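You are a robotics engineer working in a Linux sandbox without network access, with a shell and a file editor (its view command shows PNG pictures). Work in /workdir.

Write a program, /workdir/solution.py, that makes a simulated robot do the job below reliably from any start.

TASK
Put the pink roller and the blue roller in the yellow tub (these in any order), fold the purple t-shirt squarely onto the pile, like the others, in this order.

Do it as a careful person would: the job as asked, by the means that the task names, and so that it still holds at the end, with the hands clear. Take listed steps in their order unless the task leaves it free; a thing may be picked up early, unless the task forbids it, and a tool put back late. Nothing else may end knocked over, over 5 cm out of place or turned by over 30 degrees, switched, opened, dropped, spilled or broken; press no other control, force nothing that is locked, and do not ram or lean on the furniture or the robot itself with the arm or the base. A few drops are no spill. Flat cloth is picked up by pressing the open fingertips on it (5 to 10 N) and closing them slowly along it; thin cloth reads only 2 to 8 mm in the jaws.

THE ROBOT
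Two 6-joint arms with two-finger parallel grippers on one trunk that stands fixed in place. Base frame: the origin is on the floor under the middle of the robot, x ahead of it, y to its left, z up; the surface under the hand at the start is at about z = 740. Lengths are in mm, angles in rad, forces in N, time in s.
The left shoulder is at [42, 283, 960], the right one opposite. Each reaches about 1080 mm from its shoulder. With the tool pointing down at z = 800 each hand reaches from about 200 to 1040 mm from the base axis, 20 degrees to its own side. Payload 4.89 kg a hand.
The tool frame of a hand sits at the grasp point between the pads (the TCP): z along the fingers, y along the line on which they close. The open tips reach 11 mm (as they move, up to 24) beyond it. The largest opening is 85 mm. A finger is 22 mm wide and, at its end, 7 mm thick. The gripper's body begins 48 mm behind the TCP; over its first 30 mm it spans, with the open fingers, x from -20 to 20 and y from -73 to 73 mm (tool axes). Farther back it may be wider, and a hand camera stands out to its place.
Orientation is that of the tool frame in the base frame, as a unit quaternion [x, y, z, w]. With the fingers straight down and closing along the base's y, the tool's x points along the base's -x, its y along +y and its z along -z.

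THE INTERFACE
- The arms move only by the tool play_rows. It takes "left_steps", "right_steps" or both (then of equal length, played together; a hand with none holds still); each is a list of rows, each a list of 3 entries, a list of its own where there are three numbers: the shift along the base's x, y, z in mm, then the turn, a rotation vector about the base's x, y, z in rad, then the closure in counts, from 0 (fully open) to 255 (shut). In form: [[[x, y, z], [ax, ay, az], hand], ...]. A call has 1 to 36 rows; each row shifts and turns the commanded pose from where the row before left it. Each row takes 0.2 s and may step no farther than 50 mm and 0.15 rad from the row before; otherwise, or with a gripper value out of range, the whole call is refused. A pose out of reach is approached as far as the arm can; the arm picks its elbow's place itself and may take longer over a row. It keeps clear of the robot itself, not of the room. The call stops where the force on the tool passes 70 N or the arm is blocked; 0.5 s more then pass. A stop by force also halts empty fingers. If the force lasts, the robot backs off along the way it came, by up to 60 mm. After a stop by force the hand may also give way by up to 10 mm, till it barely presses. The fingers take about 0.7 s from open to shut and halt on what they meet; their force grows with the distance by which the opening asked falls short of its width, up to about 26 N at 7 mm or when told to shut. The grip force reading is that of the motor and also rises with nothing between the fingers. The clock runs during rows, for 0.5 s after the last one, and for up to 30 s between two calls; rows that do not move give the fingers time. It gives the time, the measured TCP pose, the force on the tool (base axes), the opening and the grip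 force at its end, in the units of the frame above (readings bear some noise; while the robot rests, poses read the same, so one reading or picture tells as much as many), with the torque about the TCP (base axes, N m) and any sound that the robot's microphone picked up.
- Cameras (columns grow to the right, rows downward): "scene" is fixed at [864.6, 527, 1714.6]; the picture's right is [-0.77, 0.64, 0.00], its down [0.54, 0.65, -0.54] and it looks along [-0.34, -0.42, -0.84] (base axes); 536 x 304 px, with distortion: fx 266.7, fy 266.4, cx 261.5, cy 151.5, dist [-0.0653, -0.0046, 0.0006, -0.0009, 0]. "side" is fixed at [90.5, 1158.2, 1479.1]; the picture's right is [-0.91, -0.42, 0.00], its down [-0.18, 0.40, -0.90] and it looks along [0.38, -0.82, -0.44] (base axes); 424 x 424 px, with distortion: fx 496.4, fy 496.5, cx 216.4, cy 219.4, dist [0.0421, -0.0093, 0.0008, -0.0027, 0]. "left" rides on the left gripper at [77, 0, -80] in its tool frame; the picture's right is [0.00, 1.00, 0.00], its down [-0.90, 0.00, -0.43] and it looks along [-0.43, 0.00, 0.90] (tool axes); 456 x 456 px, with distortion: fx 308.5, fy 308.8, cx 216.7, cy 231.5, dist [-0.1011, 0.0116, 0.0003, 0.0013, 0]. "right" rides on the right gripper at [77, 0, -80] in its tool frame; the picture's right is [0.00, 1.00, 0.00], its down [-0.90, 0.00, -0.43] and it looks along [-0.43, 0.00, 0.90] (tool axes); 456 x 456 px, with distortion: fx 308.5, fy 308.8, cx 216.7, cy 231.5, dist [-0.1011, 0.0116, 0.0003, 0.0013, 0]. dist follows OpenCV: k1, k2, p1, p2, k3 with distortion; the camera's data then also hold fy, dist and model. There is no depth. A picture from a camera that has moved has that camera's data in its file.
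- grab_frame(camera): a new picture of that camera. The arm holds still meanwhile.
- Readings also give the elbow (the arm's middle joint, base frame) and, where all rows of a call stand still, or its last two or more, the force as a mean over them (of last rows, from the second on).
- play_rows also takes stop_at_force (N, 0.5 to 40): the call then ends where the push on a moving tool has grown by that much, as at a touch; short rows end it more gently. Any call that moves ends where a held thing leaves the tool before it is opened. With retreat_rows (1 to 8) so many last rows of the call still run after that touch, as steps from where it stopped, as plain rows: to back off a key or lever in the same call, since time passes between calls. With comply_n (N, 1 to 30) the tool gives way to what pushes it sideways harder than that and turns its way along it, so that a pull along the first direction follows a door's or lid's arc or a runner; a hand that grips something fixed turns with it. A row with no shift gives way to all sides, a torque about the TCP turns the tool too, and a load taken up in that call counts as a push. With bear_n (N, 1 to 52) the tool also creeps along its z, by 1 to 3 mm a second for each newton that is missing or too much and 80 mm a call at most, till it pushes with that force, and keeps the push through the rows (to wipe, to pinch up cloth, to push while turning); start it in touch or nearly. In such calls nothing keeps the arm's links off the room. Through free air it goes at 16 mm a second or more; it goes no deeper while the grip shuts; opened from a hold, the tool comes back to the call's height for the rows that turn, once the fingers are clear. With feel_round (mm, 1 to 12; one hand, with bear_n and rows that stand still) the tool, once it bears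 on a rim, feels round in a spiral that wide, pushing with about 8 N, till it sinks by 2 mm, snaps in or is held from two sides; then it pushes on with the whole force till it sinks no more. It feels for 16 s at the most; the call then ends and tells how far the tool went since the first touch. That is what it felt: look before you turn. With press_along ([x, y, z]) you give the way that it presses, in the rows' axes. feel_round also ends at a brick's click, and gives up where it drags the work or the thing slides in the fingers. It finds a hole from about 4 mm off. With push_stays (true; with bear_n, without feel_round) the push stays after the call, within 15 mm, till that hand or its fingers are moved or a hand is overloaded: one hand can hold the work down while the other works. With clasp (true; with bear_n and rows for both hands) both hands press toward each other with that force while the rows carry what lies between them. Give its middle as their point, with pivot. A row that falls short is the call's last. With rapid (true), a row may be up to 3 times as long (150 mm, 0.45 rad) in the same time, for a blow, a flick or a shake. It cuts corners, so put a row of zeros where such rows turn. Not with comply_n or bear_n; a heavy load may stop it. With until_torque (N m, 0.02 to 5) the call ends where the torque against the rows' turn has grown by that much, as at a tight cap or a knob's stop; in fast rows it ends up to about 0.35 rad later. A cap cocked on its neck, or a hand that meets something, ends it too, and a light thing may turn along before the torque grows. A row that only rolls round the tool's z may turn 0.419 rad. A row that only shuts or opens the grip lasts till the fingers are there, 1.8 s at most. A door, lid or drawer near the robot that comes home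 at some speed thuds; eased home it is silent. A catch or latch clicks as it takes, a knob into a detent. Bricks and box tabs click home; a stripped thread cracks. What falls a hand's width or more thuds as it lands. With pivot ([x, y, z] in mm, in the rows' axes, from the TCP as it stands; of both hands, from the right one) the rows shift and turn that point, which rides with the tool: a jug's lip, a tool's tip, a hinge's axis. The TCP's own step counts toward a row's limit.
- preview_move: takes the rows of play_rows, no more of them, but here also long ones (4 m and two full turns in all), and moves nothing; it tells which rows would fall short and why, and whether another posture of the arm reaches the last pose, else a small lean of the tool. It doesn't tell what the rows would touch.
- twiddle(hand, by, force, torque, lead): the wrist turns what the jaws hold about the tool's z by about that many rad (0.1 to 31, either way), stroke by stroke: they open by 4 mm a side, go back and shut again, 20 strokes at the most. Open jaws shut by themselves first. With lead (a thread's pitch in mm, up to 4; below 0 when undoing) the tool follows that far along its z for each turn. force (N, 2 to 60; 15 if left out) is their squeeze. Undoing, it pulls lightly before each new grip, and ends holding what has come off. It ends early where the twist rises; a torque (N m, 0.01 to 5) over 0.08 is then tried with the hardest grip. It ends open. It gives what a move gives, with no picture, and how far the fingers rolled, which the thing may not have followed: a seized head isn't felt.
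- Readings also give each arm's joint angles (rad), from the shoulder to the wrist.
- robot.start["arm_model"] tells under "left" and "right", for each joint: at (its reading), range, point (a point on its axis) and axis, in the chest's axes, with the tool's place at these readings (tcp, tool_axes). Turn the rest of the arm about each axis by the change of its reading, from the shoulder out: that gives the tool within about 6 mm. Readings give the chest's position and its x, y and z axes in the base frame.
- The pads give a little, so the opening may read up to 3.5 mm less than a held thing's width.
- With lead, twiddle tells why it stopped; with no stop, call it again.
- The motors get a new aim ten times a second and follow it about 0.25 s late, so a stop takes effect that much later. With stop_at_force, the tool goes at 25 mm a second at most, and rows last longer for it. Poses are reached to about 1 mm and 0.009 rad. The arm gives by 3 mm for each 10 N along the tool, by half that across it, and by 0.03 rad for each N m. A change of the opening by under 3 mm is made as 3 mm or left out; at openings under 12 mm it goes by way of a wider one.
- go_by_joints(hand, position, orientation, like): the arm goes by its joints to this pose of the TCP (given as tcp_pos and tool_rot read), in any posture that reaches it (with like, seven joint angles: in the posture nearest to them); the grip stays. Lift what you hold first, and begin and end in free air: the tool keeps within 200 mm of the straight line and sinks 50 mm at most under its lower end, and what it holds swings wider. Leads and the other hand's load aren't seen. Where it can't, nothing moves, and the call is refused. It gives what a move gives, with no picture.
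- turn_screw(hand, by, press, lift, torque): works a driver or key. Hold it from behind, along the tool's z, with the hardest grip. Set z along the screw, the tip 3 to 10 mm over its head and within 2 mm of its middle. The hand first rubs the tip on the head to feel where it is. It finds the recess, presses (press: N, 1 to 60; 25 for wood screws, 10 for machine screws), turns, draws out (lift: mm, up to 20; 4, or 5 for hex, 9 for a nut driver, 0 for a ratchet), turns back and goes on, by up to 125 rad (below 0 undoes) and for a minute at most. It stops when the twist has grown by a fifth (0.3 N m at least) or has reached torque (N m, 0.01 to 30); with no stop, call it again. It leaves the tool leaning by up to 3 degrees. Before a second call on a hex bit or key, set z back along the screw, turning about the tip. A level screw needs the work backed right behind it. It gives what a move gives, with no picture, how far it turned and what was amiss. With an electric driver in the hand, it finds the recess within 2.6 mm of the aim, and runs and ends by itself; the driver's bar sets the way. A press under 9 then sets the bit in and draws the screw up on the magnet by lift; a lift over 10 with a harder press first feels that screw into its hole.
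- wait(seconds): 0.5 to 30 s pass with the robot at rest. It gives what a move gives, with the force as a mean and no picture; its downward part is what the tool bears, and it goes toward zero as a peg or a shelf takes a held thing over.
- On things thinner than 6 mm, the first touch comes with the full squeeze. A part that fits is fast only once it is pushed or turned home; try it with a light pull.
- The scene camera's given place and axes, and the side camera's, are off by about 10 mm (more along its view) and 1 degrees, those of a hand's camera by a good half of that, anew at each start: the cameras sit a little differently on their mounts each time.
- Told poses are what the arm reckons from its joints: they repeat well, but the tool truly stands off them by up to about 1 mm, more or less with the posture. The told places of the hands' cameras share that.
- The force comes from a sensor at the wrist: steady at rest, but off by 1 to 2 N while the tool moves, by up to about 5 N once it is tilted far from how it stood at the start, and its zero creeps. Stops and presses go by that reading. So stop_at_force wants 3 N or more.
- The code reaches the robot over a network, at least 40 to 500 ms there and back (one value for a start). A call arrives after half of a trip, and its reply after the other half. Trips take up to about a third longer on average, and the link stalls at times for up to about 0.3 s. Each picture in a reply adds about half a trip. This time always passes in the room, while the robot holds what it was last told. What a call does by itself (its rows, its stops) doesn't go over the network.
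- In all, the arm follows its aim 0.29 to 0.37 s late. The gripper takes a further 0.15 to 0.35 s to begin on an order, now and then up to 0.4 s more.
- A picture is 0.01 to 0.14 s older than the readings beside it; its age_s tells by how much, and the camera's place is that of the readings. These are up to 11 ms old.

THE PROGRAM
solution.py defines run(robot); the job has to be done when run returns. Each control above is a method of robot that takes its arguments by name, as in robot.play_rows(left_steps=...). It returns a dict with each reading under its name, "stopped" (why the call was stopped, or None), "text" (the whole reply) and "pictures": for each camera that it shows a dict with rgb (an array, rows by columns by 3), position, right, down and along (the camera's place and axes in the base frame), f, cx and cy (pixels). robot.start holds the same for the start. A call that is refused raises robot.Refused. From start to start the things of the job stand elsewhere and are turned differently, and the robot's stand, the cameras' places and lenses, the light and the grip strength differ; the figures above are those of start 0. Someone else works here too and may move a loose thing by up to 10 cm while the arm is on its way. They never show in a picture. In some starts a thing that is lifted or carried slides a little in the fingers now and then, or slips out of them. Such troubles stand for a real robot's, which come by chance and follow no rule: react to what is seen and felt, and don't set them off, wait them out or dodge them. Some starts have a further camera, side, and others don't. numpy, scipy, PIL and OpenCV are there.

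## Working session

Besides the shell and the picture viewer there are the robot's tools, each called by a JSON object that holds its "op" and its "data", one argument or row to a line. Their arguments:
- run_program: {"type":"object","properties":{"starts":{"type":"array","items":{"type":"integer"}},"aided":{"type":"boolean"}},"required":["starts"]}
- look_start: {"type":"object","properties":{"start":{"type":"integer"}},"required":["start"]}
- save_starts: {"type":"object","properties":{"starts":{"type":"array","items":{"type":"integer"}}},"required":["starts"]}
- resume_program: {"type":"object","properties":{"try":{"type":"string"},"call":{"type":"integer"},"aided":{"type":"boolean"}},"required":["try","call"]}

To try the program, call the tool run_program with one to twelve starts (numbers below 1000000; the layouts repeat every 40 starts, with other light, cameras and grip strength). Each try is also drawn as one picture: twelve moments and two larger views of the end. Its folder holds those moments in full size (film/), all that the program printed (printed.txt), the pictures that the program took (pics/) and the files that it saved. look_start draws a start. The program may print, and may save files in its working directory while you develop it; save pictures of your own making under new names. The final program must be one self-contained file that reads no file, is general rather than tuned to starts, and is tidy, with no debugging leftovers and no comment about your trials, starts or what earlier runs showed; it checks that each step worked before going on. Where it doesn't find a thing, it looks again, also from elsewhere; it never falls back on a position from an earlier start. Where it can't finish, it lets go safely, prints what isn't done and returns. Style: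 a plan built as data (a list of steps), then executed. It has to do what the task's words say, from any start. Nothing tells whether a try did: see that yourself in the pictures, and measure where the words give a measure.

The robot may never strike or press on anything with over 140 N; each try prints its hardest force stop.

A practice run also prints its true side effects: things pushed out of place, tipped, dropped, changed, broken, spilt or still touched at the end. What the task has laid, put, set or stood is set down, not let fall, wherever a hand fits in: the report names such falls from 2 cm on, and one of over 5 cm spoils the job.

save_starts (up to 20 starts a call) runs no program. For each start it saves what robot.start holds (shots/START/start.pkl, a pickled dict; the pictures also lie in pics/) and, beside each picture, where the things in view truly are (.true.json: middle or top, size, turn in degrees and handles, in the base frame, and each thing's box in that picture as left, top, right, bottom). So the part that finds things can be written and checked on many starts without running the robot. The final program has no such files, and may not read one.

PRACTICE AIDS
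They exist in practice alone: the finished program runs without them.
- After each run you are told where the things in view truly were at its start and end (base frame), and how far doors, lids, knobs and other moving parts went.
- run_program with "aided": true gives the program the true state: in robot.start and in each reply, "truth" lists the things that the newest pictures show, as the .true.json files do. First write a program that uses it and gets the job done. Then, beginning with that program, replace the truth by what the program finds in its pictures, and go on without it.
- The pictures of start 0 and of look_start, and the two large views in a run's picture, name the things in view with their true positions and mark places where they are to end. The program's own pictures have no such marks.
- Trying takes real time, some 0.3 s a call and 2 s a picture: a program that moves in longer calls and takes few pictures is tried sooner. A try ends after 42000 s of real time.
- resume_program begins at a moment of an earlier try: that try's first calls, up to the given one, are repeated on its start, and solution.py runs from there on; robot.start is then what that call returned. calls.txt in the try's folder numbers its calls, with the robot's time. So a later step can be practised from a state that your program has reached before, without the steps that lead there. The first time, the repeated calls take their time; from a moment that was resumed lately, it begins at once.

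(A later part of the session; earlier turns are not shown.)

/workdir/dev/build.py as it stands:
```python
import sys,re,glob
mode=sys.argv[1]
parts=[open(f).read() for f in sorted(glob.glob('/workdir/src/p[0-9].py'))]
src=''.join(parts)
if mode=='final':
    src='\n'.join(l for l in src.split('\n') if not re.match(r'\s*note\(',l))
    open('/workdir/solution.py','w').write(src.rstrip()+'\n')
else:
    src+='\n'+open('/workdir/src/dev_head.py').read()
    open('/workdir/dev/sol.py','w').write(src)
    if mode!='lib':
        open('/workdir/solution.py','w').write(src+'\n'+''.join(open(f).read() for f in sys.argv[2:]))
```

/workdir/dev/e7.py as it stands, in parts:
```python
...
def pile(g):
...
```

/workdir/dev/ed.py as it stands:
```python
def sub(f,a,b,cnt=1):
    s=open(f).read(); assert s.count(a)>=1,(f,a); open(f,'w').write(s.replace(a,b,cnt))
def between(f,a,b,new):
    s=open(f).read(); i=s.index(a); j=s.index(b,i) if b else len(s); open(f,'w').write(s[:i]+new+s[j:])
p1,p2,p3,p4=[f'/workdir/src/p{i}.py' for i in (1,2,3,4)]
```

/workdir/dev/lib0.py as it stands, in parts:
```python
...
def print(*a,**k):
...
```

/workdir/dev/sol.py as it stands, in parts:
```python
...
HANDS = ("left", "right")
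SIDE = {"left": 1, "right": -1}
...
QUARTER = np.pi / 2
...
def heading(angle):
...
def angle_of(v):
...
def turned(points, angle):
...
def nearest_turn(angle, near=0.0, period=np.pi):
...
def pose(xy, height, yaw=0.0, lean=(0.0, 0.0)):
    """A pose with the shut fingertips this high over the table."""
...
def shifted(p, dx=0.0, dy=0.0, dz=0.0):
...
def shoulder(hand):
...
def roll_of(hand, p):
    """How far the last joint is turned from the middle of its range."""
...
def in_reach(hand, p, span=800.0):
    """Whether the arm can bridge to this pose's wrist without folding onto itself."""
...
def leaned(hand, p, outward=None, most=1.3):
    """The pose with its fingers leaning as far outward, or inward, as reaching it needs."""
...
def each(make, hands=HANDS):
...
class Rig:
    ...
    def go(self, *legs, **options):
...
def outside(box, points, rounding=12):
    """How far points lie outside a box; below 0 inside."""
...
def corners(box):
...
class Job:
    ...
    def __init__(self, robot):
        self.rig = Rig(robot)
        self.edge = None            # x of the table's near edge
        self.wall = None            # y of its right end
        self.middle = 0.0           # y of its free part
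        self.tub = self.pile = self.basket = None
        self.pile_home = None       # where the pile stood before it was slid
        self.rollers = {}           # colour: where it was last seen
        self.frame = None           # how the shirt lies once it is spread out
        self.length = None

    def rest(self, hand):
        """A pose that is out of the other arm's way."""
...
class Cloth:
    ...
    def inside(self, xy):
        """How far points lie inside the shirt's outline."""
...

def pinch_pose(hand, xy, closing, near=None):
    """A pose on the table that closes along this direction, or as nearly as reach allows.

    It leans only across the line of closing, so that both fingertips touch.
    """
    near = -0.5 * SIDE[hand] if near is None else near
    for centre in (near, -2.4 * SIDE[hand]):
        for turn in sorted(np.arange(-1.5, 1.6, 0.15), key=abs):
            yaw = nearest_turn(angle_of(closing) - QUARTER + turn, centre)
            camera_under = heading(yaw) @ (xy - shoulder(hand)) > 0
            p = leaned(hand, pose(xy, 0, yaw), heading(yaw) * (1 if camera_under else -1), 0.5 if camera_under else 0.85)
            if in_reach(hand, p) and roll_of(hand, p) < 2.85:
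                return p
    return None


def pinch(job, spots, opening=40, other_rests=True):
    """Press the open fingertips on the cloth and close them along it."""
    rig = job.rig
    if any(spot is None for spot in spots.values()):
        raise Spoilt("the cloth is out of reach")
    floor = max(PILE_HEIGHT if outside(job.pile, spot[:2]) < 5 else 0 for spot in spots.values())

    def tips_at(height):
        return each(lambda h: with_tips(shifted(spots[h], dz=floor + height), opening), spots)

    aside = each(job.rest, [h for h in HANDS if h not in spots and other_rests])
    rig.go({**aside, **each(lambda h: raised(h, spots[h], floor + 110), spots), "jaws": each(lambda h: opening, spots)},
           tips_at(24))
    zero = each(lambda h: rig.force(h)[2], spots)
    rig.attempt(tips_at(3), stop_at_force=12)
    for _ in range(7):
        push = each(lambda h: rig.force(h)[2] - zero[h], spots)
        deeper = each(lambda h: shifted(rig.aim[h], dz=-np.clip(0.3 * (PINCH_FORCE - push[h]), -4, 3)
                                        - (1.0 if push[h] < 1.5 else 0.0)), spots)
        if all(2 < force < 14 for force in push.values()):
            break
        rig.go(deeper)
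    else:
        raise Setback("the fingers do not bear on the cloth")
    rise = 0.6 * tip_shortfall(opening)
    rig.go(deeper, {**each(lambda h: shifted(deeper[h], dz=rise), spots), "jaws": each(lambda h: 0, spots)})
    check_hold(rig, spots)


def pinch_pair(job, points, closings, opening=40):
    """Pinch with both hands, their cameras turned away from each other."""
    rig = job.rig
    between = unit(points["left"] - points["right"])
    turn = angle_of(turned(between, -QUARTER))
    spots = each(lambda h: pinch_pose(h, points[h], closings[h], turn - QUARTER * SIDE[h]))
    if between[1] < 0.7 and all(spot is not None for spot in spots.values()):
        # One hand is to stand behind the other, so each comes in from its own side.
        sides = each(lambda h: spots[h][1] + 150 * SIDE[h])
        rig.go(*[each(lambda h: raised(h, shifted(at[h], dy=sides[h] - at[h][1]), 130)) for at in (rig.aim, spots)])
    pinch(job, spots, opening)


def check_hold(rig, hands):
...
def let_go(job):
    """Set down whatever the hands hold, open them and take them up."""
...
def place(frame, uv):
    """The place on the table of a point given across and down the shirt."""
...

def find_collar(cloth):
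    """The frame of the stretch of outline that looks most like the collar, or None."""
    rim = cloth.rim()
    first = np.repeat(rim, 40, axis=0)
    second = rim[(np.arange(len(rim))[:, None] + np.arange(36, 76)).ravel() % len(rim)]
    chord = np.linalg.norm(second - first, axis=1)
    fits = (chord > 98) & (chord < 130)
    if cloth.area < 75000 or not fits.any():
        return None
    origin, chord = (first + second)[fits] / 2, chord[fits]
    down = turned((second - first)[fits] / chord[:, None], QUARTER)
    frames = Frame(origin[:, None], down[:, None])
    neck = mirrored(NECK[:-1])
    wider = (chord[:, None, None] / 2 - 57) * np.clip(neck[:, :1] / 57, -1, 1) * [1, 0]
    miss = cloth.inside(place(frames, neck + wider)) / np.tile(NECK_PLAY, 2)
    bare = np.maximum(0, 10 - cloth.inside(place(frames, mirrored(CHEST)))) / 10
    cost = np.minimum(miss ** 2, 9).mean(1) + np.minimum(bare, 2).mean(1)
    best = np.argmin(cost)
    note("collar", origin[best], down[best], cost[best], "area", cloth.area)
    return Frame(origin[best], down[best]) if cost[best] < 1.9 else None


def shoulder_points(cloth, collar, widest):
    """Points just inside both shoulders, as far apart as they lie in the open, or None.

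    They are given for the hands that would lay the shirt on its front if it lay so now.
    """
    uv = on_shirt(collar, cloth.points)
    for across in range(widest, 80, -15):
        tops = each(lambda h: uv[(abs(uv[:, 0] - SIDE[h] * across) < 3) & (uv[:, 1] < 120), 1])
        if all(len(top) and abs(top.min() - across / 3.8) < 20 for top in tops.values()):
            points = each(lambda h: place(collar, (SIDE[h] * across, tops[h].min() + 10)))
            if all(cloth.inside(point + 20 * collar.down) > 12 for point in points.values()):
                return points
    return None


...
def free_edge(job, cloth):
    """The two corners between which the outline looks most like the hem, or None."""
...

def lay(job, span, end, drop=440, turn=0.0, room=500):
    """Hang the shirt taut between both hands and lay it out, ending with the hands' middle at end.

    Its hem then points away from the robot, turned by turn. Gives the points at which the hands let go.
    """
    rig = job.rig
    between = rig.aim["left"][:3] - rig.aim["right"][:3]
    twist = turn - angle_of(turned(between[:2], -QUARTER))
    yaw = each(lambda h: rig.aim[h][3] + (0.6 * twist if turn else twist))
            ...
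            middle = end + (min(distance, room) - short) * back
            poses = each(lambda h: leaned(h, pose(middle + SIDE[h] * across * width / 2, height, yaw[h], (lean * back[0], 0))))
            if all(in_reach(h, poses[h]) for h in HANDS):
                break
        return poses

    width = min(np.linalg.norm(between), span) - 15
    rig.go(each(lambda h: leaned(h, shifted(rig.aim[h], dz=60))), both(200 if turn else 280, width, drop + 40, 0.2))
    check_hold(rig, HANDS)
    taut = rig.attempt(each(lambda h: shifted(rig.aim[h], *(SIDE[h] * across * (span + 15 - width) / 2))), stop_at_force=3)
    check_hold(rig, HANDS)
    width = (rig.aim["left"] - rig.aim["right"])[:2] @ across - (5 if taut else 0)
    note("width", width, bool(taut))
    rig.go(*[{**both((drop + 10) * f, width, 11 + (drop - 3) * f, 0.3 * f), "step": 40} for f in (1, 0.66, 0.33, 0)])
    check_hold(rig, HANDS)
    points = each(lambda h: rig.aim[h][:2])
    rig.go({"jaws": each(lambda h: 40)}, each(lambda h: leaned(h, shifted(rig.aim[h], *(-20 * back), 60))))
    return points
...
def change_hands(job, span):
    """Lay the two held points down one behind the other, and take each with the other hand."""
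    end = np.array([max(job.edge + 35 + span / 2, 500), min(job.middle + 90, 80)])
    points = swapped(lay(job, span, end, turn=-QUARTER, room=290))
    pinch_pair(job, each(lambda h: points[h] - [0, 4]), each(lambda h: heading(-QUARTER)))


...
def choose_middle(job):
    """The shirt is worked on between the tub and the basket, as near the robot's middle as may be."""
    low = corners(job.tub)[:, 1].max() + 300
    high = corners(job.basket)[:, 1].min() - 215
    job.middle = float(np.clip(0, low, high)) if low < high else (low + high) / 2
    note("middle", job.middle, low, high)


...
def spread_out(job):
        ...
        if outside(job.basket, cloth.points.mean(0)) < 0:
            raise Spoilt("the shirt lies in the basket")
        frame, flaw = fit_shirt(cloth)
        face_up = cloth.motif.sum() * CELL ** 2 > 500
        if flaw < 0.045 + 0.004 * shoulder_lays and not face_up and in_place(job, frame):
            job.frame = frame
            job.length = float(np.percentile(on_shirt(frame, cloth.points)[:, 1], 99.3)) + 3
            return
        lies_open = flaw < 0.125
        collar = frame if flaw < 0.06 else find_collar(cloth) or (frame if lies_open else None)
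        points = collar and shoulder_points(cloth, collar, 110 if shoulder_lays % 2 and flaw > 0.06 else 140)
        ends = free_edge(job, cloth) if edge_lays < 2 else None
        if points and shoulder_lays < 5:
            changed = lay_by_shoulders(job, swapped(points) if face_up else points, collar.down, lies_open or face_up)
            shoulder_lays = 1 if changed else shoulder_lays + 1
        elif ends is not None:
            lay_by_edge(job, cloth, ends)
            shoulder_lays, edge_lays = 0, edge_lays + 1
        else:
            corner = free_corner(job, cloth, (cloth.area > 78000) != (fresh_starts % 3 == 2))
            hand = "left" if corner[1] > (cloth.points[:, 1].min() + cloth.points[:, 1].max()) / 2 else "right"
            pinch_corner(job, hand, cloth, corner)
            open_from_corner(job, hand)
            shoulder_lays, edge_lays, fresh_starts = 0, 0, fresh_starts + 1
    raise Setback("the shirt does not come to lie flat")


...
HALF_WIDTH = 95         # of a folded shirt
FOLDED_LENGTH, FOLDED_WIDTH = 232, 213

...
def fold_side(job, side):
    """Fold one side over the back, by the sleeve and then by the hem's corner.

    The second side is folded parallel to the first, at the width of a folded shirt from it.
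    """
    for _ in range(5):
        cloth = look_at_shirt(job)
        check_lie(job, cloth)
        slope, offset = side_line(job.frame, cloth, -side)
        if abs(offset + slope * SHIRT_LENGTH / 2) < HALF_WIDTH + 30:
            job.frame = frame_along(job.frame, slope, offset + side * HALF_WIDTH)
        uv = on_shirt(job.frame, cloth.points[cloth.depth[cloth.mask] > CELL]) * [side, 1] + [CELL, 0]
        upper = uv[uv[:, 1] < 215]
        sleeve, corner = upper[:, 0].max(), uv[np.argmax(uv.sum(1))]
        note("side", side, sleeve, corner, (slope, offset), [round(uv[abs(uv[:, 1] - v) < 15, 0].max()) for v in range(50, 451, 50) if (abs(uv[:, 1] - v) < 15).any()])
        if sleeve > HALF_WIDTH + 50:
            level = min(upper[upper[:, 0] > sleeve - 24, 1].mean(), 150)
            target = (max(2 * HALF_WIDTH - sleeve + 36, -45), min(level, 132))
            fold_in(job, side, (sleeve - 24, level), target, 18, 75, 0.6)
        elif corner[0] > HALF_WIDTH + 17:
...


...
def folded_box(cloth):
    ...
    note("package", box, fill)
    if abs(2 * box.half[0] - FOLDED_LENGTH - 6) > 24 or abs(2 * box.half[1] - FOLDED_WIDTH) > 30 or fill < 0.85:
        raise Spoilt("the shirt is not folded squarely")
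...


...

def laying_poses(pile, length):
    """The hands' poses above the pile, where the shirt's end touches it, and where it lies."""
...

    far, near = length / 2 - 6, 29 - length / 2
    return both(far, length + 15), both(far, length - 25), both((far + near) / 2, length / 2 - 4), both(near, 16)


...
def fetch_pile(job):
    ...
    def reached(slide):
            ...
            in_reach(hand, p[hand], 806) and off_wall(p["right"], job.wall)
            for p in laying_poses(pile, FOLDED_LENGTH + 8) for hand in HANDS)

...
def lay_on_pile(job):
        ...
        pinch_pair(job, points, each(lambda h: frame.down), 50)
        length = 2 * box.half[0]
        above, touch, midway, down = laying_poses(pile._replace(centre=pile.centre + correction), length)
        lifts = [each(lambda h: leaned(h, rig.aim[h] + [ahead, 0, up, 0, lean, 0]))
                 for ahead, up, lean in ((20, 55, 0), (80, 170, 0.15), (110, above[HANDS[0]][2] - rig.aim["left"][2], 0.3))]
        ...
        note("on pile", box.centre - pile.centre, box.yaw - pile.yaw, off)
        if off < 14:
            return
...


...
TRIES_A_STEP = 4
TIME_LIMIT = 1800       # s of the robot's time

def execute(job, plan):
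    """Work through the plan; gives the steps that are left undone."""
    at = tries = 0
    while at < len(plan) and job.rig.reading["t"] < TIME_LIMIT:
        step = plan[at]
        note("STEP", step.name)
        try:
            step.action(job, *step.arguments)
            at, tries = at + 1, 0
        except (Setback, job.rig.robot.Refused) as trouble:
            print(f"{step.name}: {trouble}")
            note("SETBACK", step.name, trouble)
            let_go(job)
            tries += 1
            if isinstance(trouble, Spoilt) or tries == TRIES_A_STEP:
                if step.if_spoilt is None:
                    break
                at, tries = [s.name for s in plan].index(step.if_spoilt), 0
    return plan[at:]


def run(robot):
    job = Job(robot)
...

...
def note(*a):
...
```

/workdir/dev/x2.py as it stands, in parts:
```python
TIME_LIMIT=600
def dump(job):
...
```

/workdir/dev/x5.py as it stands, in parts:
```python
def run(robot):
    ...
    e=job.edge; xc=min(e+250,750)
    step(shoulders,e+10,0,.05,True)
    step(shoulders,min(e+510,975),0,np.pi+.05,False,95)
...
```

```bash
cd /workdir && rm -rf src_025 && cp -r src src_025 && cat > /tmp/e1.py <<'EOF'
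exec(open('/workdir/dev/ed.py').read())
# A: fingers clear of basket and tub
between(p3,'def pinch_pose(','def pinch(job','''def fingers_clear(job, p):
    """Whether the open fingers stay off the basket and the tub, unless they reach into one."""
    knuckles = p[:2] + np.outer([-62, 62], heading(p[3] + QUARTER))
    return all(outside(box, p[:2]) < 15 or outside(box, knuckles).min() > 14 for box in (job.basket, job.tub))


def pinch_pose(job, hand, xy, closing, near=None):
    """A pose on the table that closes along this direction, or as nearly as reach and room allow.

    It leans only across the line of closing, so that both fingertips touch.
    """
    near = -0.5 * SIDE[hand] if near is None else near
    for centre in (near, -2.4 * SIDE[hand]):
        for turn in sorted(np.arange(-1.5, 1.6, 0.15), key=abs):
            yaw = nearest_turn(angle_of(closing) - QUARTER + turn, centre)
            camera_under = heading(yaw) @ (xy - shoulder(hand)) > 0
            p = leaned(hand, pose(xy, 0, yaw), heading(yaw) * (1 if camera_under else -1), 0.5 if camera_under else 0.85)
            if in_reach(hand, p) and roll_of(hand, p) < 2.85 and fingers_clear(job, p):
                return p
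    return None


''')
for f in (p3,p4):
    s=open(f).read()
    s=s.replace('pinch_pose(h, ','pinch_pose(job, h, ').replace('pinch_pose(hand, ','pinch_pose(job, hand, ')
    open(f,'w').write(s)
sub(p3,'high = corners(job.basket)[:, 1].min() - 215','high = corners(job.basket)[:, 1].min() - np.interp(job.edge, [400, 550], [240, 215])')
# B: no collar over the table's edge
sub(p3,'def find_collar(cloth):','def find_collar(job, cloth):')
sub(p3,'fits = (chord > 98) & (chord < 130)','fits = (chord > 98) & (chord < 130) & (first[:, 0] + second[:, 0] > 2 * (job.edge - 8))')
sub(p3,'def shoulder_points(cloth, collar, widest):','def shoulder_points(job, cloth, collar, widest):')
sub(p3,'if all(cloth.inside(point + 20 * collar.down) > 12 for point in points.values()):','if all(cloth.inside(point + 20 * collar.down) > 12 and point[0] > max(job.edge + 18, 235) for point in points.values()):')
# C: swing round each other
between(p3,'def lay(job','    check_hold(rig, HANDS)\n    taut','''def swing(starts, ends, twist):
    """Legs that take both hands from starts to ends while the line between them turns by twist."""
    middles = [(poses["left"][:2] + poses["right"][:2]) / 2 for poses in (starts, ends)]
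    halves = [starts["left"][:2] - middles[0], turned(ends["left"][:2] - middles[1], -twist)]
    legs = []
    for done in np.linspace(0, 1, 2 + int(abs(twist) / 0.8))[1:]:
        middle, half = np.dot([1 - done, done], middles), turned(np.dot([1 - done, done], halves), done * twist)
        legs.append(each(lambda h: leaned(h, np.r_[middle + SIDE[h] * half, ((1 - done) * starts[h] + done * ends[h])[2:]])))
    return legs


def lay(job, span, end, drop=440, turn=0.0, room=500):
    """Hang the shirt taut between both hands and lay it out, ending with the hands' middle at end.

    Its hem then points away from the robot, turned by turn. Gives the points at which the hands let go.
    """
    rig = job.rig
    between = rig.aim["left"][:3] - rig.aim["right"][:3]
    twist = turn - angle_of(turned(between[:2], -QUARTER))
    yaw = each(lambda h: rig.aim[h][3] + twist - 0.4 * turn)
    back, across = heading(turn), heading(turn + QUARTER)

    def both(distance, width, height, lean=0.0):
        for short in range(0, 300, 10):
            middle = end + (min(distance, room) - short) * back
            poses = each(lambda h: leaned(h, pose(middle + SIDE[h] * across * width / 2, height, yaw[h], (lean * back[0], 0))))
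            if all(in_reach(h, poses[h]) for h in HANDS):
                break
        return poses

    width = min(np.linalg.norm(between), span) - 15
    lifted = each(lambda h: leaned(h, shifted(rig.aim[h], dz=60)))
    rig.go(lifted, *swing(lifted, both(200 if turn else 280, width, drop + 40, 0.2), twist))
''')
# D
sub(p3,'points[h] - [0, 4]','points[h] + [0, 12]')
between(p3,'        lies_open = flaw < 0.125','        if points and','''        lies_open = flaw < 0.125
        neck_shows = cloth.inside(place(frame, [(-57, 12), (57, 12)])).min() > -6
        collar = frame if flaw < 0.06 else find_collar(job, cloth) or (frame if lies_open and neck_shows else None)
        points = collar and shoulder_points(job, cloth, collar, 110 if shoulder_lays % 2 and flaw > 0.06 else 140)
        ends = free_edge(job, cloth) if edge_lays < 2 and job.setbacks < 3 else None
''')
sub(p3,'if points and shoulder_lays < 5:','if points and shoulder_lays < 5 and job.setbacks < 2:')
sub(p3,'''fresh_starts + 1
''','''fresh_starts + 1
        job.setbacks = 0
''')
sub(p2,'''        self.length = None
''','''        self.length = None
        self.setbacks = 0           # since the last thing that went well
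''')
between(p4,'def execute(','def run(','''def execute(job, plan):
    """Work through the plan; gives the steps that are left undone."""
    at = 0
    while at < len(plan) and job.rig.reading["t"] < TIME_LIMIT:
        step = plan[at]
        note("STEP", step.name)
        try:
            step.action(job, *step.arguments)
            at, job.setbacks = at + 1, 0
        except (Setback, job.rig.robot.Refused) as trouble:
            print(f"{step.name}: {trouble}")
            note("SETBACK", step.name, trouble)
            let_go(job)
            job.setbacks += 1
            if isinstance(trouble, Spoilt) or job.setbacks == TRIES_A_STEP:
                if step.if_spoilt is None:
                    break
                at, job.setbacks = [s.name for s in plan].index(step.if_spoilt), 0
    return plan[at:]


''')
# E
sub(p4,'''            target = (max(2 * HALF_WIDTH - sleeve + 36, -45), min(level, 132))
''','''            # A sleeve that lies folded under comes up pointing outward, so it has to go farther in.
            target = (max(2 * HALF_WIDTH - sleeve + np.interp(sleeve, [185, 200], [18, 36]), -45), min(level, 132))
''')
sub(p4,'FOLDED_LENGTH, FOLDED_WIDTH = 232, 213','FOLDED_LENGTH, FOLDED_WIDTH = 240, 211')
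sub(p4,'def laying_poses(pile, length):','def laying_poses(pile):')
sub(p4,'''    far, near = length / 2 - 6, 29 - length / 2
    return both(far, length + 15), both(far, length - 25), both((far + near) / 2, length / 2 - 4), both(near, 16)
''','''    half = FOLDED_LENGTH / 2
    return both(half - 6, 2 * half + 15), both(half - 6, 2 * half - 25), both(12, half - 4), both(29 - half, 16)
''')
sub(p4,'laying_poses(pile, FOLDED_LENGTH + 8)','laying_poses(pile)')
sub(p4,'''        length = 2 * box.half[0]
        above, touch, midway, down = laying_poses(pile._replace(centre=pile.centre + correction), length)
''','''        above, touch, midway, down = laying_poses(pile._replace(centre=pile.centre + correction))
''')
sub(p4,'abs(2 * box.half[0] - FOLDED_LENGTH - 6) > 24 or abs(2 * box.half[1] - FOLDED_WIDTH) > 30','abs(2 * box.half[0] - FOLDED_LENGTH) > 22 or abs(2 * box.half[1] - FOLDED_WIDTH) > 24')
sub(p4,'if off < 14:','if off < 18:')
EOF
python3 /tmp/e1.py && python3 dev/build.py lib && grep -n "pinch_pose(" src/*.py && cat dev/mock.py && ls dev
```

```text
src/p3.py:80:def pinch_pose(job, hand, xy, closing, near=None):
src/p3.py:130:    spots = each(lambda h: pinch_pose(job, h, points[h], closings[h], turn - QUARTER * SIDE[h]))
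src/p3.py:287:    spot = pinch_pose(job, hand, within(job, cloth, corner), cloth.inward(corner), -0.2 * SIDE[hand])
src/p3.py:413:    spot = pinch_pose(job, hand, heap, np.array([0, 1.0]))
src/p4.py:44:    pinch(job, {hand: pinch_pose(job, hand, start, way, camera_over)})
# kinematic stand-in for the robot, to catch slips of the pen; shows stored pictures
import sys,os; os.environ['NOTE']='1'; sys.path[:0]=['/workdir','/workdir/dev']
import solution as S, numpy as np, pickle, glob
from cam import load,rays
import cv2
from scipy.spatial.transform import Rotation as R
class Mock:
    class Refused(Exception): pass
    def __init__(s,d):
        s.start=pickle.load(open('/workdir/shots/3/start.pkl','rb')); s.st={k:v for k,v in s.start.items() if k!='pictures'}
        s.P={h:[load(f[:-4]) for f in sorted(glob.glob(f'{d}/pics/*{h}.png'))] for h in S.HANDS}
    def play_rows(s,left_steps=None,right_steps=None,**kw):
        for h,rows in (('left',left_steps),('right',right_steps)):
            for d,a,g in rows or []:
                assert len(rows)<=36 and np.linalg.norm(d)<=50 and np.linalg.norm(a)<=.15,(d,a)
                s.st[h+'_tcp_pos']=np.array(s.st[h+'_tcp_pos'])+d; s.st[h+'_tool_rot']=(R.from_rotvec(a)*R.from_quat(s.st[h+'_tool_rot'])).as_quat()
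                s.st[h+'_opening']=85*(1-g/255) if g<255 else (33 if 766<s.st[h+'_tcp_pos'][2]<769 else 3)
                s.st[h+'_ft_force']=[0,0,max(0,(766-s.st[h+'_tcp_pos'][2])/.3)]
            if rows: s.st['t']+=len(rows)*.2/(2 if left_steps and right_steps else 1)
        return dict(s.st,text='')
    def grab_frame(s,camera):
        from cam import proj
        c=dict(s.P[camera][0]); Rt=R.from_quat(s.st[camera+'_tool_rot'])
        c.update(position=s.st[camera+'_tcp_pos']+Rt.apply([77,0,-80]),right=Rt.apply([0,1,0]),down=Rt.apply([-.9025,0,-.4307]),along=Rt.apply([-.4307,0,.9025]))
        px=np.stack(np.meshgrid(np.arange(456),np.arange(456)),-1).reshape(-1,2); r=rays(c,px); W=c['position']+r*((750-c['position'][2])/np.minimum(r[:,2:],-.05))
        im=np.zeros((456,456,3),'u1')
        for p in [s.P[h][k] for k in (1,4,2) for h in S.HANDS]:
            q=proj(p,W).reshape(456,456,2).astype('f4'); ok=(q[...,0]>0)&(q[...,0]<455)&(q[...,1]>0)&(q[...,1]<285)
            im[ok]=cv2.remap(p['rgb'],q[...,0],q[...,1],1)[ok]
        c['rgb']=im
        return dict(s.st,pictures={camera:c})
S.run(Mock(sys.argv[1]))
build.py
c16.pkl
cache.py
cached.py
cal.py
cam.py
e1.py
e2.py
e3.py
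e4.py
e5.py
e6.py
e7.py
e8.py
ed.py
film.py
lg.sh
lib0.py
mock.py
o1.py
off.py
pk.sh
sheet.py
sol.py
states.py
t1.py
t30.py
t31.py
t32.py
t33.py
t34.py
t35.py
t36.py
t37.py
tab.py
x1.py
x2.py
x3.py
x4.py
x5.py
```

```bash
cd /workdir && cat dev/film.py; grep -h "^package" runs/025_*/log.txt | awk '{print}' | uniq | head -40
```

```text
# film.py run-dirs...: every look at the shirt, from above (robot at the top, its left to the right)
exec(open('/workdir/dev/states.py').read())
from multiprocessing import Pool
def one(s): return show(s,3.5)
S=[];last=None
for d in sys.argv[1:]:
    for s in states(d):
        if s['kind']=='look' and not (last is not None and last['dir']==d and np.abs(last['truth']-s['truth']).max()<3): S.append(s)
        last=s
tile(Pool(8).map(one,S),8)
package ([650 -68] 0 [117 101]) 0.933
package ([650 -68] 0 [117 101]) 0.932
package ([885 -187] -0.0377 [118 113]) 0.901
package ([642 -0.225] 0.0233 [118 100]) 0.932
package ([642 -0.579] 0.0322 [117 100]) 0.936
package ([887 -198] 0 [122 108]) 0.921
package ([629 8.18] 0.0213 [114 99]) 0.923
package ([629 8.53] 0.0286 [114 98]) 0.922
package ([890 -197] -0.037 [121 103]) 0.922
package ([675 -5.25] 0.133 [119 106]) 0.924
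package ([676 -5.09] 0.133 [119 107]) 0.926
package ([689 -354] -0.0164 [120 114]) 0.896
package ([722 -9.97] -0.128 [121 109]) 0.89
package ([715 -10] -0.159 [114 109]) 0.914
package ([946 -106] 0.0435 [124 111]) 0.875
package ([926 -102] 0 [128 116]) 0.87
package ([640 -9.67] -0.137 [112 105]) 0.95
package ([640 -10] -0.133 [112 104]) 0.953
package ([791 -339] -0.0526 [118 106]) 0.918
package ([631 -6] 0 [114 110]) 0.933
package ([630 -6] 0 [113 110]) 0.944
package ([788 -316] -0.0684 [118 113]) 0.937
package ([633 -21] 0.322 [123 98]) 0.885
package ([632 -21] 0.322 [123 98]) 0.885
package ([584 -384] -0.0624 [120 106]) 0.936
package ([651 -17] -0.0454 [120 109]) 0.893
package ([651 -17] -0.0476 [120 109]) 0.889
package ([841 -266] 0 [121 110]) 0.909
```

```bash
cd /workdir && python3 - <<'EOF'
s=open('dev/x5.py').read()
i=s.index("    step(shoulders,e+10")
s=s[:i]+'''    step(shoulders,xc,200,-QUARTER-.16,False)
    step(shoulders,xc,-200,QUARTER+.16,False)
    step(shoulders,xc,200,-QUARTER+.16,False)
    step(shoulders,xc,-200,QUARTER-.16,False)
    step(shoulders,e+10,0,.05,True)
'''
open('dev/x5.py','w').write(s)
EOF
python3 dev/build.py dev dev/x2.py && timeout 500 python3 dev/mock.py runs/025_start151 2>&1 | tail -5 | cut -c1-200; python3 dev/build.py dev dev/x5.py; ls runs/025_start151; head -5 runs/025_start151/calls.txt; tail -3 runs/025_start151/calls.txt
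```

```text
  File "/workdir/dev/mock.py", line 23, in grab_frame
    c=dict(s.P[camera][0]); Rt=R.from_quat(s.st[camera+'_tool_rot'])
           ~~~^^^^^^^^
KeyError: 'side'

calls.txt
film
film.png
job.pkl
log.txt
pics
printed.txt
solution.py
1 1.7 s play_rows
2 1.8 s grab_frame
3 2.0 s grab_frame
4 5.2 s play_rows
5 5.3 s grab_frame
249 424.4 s grab_frame
250 425.8 s play_rows
251 425.9 s grab_frame
```

{"op": "run_program", "data": {
  "starts": [9,36,39],
  "aided": true
}}

```text
start 9: the program ran to its end; ended at 197 s after 74 calls; force stops 0; side effects: none; picture: runs/026_start9/film.png
truly, at the start (base frame, mm): pink roller middle [604.0, -128.0, 756.0], turned 29.0 degrees; roller tub top [523.0, -425.0, 744.0], turned -82.0 degrees; blue roller middle [594.0, -214.0, 756.0], turned -171.0 degrees; purple pyjama t-shirt middle [806.0, 440.0, 770.0], its own corners (two of the hem, then the upper outer ends) [[902.0, 382.0, 746.0], [747.0, 350.0, 746.0], [787.0, 381.0, 759.0], [881.0, 475.0, 745.0]], the middle of its top edge [730.0, 455.0, 745.0], 22% lying open; yellow tub middle [523.0, -425.0, 765.0], turned -82.0 degrees; folded pink t-shirt middle [778.0, -481.0, 771.0], turned -89.0 degrees; white laundry basket middle [807.0, 421.0, 770.0], turned 2.0 degrees; folded green t-shirt middle [786.0, -476.0, 750.0], turned -91.0 degrees
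truly, at the end (base frame, mm): pink roller middle [604.0, -128.0, 756.0], turned 29.0 degrees; roller tub top [523.0, -425.0, 744.0], turned -82.0 degrees; blue roller middle [594.0, -214.0, 756.0], turned -171.0 degrees; purple pyjama t-shirt middle [806.0, 440.0, 770.0], its own corners (two of the hem, then the upper outer ends) [[902.0, 382.0, 746.0], [747.0, 350.0, 746.0], [787.0, 381.0, 759.0], [881.0, 475.0, 745.0]], the middle of its top edge [730.0, 455.0, 745.0], 22% lying open; yellow tub middle [523.0, -425.0, 765.0], turned -82.0 degrees; white laundry basket middle [807.0, 421.0, 770.0], turned 2.0 degrees

start 36: the program ran to its end; ended at 215 s after 74 calls; force stops 0; side effects: none; picture: runs/026_start36/film.png
truly, at the start (base frame, mm): pink roller middle [427.0, -172.0, 756.0], turned 173.0 degrees; roller tub top [349.0, -368.0, 744.0], turned -110.0 degrees; blue roller middle [355.0, -212.0, 756.0], turned 39.0 degrees; purple pyjama t-shirt middle [603.0, 422.0, 770.0], its own corners (two of the hem, then the upper outer ends) [[706.0, 380.0, 746.0], [558.0, 324.0, 746.0], [593.0, 361.0, 759.0], [671.0, 468.0, 745.0]], the middle of its top edge [524.0, 424.0, 745.0], 22% lying open; white laundry basket middle [607.0, 403.0, 770.0], turned 12.0 degrees; folded pink t-shirt middle [578.0, -481.0, 771.0], turned -89.0 degrees; folded green t-shirt middle [586.0, -476.0, 750.0], turned -91.0 degrees
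truly, at the end (base frame, mm): pink roller middle [427.0, -172.0, 756.0], turned 173.0 degrees; roller tub top [349.0, -368.0, 744.0], turned -110.0 degrees; blue roller middle [355.0, -212.0, 756.0], turned 39.0 degrees; purple pyjama t-shirt middle [603.0, 422.0, 770.0], its own corners (two of the hem, then the upper outer ends) [[706.0, 380.0, 746.0], [558.0, 324.0, 746.0], [593.0, 361.0, 759.0], [671.0, 468.0, 745.0]], the middle of its top edge [524.0, 424.0, 745.0], 22% lying open; yellow tub middle [349.0, -368.0, 765.0], turned -110.0 degrees; white laundry basket middle [607.0, 403.0, 770.0], turned 12.0 degrees

start 39: the program ran to its end; ended at 178 s after 67 calls; force stops 0; side effects: none; picture: runs/026_start39/film.png
truly, at the start (base frame, mm): pink roller middle [740.0, -180.0, 756.0], turned 6.0 degrees; roller tub top [692.0, -434.0, 744.0], turned -104.0 degrees; blue roller middle [712.0, -261.0, 756.0], turned 30.0 degrees; purple pyjama t-shirt middle [910.0, 365.0, 770.0], its own corners (two of the hem, then the upper outer ends) [[1020.0, 342.0, 746.0], [884.0, 261.0, 746.0], [912.0, 304.0, 759.0], [969.0, 422.0, 745.0]], the middle of its top edge [833.0, 354.0, 745.0], 22% lying open; yellow tub middle [692.0, -434.0, 765.0], turned -104.0 degrees
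truly, at the end (base frame, mm): pink roller middle [740.0, -180.0, 756.0], turned 6.0 degrees; roller tub top [692.0, -434.0, 744.0], turned -104.0 degrees; blue roller middle [712.0, -261.0, 756.0], turned 30.0 degrees; purple pyjama t-shirt middle [910.0, 365.0, 770.0], its own corners (two of the hem, then the upper outer ends) [[1020.0, 342.0, 746.0], [884.0, 261.0, 746.0], [912.0, 304.0, 759.0], [969.0, 422.0, 745.0]], the middle of its top edge [833.0, 354.0, 745.0], 22% lying open; yellow tub middle [692.0, -434.0, 765.0], turned -104.0 degrees; white laundry basket middle [918.0, 348.0, 770.0], turned 22.0 degrees
```

```bash
cd /workdir && for s in 9 36 39; do echo == $s; grep -E "^STEP|SETBACK|CRASH|reach|^middle|Error|^width" runs/026_start$s/log.txt | cut -c1-230; done
```

```text
== 9
middle 0 -29 49
STEP shoulders (646 200 -1.73 False)
width 320 False
width 320 False
STEP shoulders (646 -200 1.73 False)
width 320 False
width 320 False
STEP shoulders (646 200 -1.41 False)
width 320 False
STEP shoulders (646 -200 1.41 False)
width 320 False
STEP shoulders (406 0 0.05 True)
width 320 False
width 320 False
== 36
middle 22 32 11
STEP shoulders (445 200 -1.73 False)
width 320 False
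width 320 False
STEP shoulders (445 -200 1.73 False)
width 320 False
width 320 False
STEP shoulders (445 200 -1.41 False)
width 320 False
STEP shoulders (445 -200 1.41 False)
width 320 False
STEP shoulders (205 0 0.05 True)
width 320 False
width 318 False
== 39
middle -34 -45 -34
STEP shoulders (750 200 -1.73 False)
width 320 False
width 320 False
STEP shoulders (750 -200 1.73 False)
#38 t=82.4 rows=7 real=56 l:[864 -157 868] F[0.5 0 0.4] o=40.4 r:[605 -218 876] F[0.4 -0.1 0.1] o=40.0   left hand out of reach, approached as far as the arm can: row 4 (row 4: the arm would meet the other arm; short by 11.0 mm an
SETBACK shoulders the move ended early: out of reach
STEP shoulders (750 200 -1.41 False)
width 320 False
STEP shoulders (750 -200 1.41 False)
width 320 False
STEP shoulders (558 0 0.05 True)
width 320 False
width 320 False
```

```bash
cd /workdir && sed -i 's/^TIME_LIMIT=600/TIME_LIMIT=800/' dev/x2.py && python3 dev/build.py dev dev/x2.py
```

```text
(no output)
```

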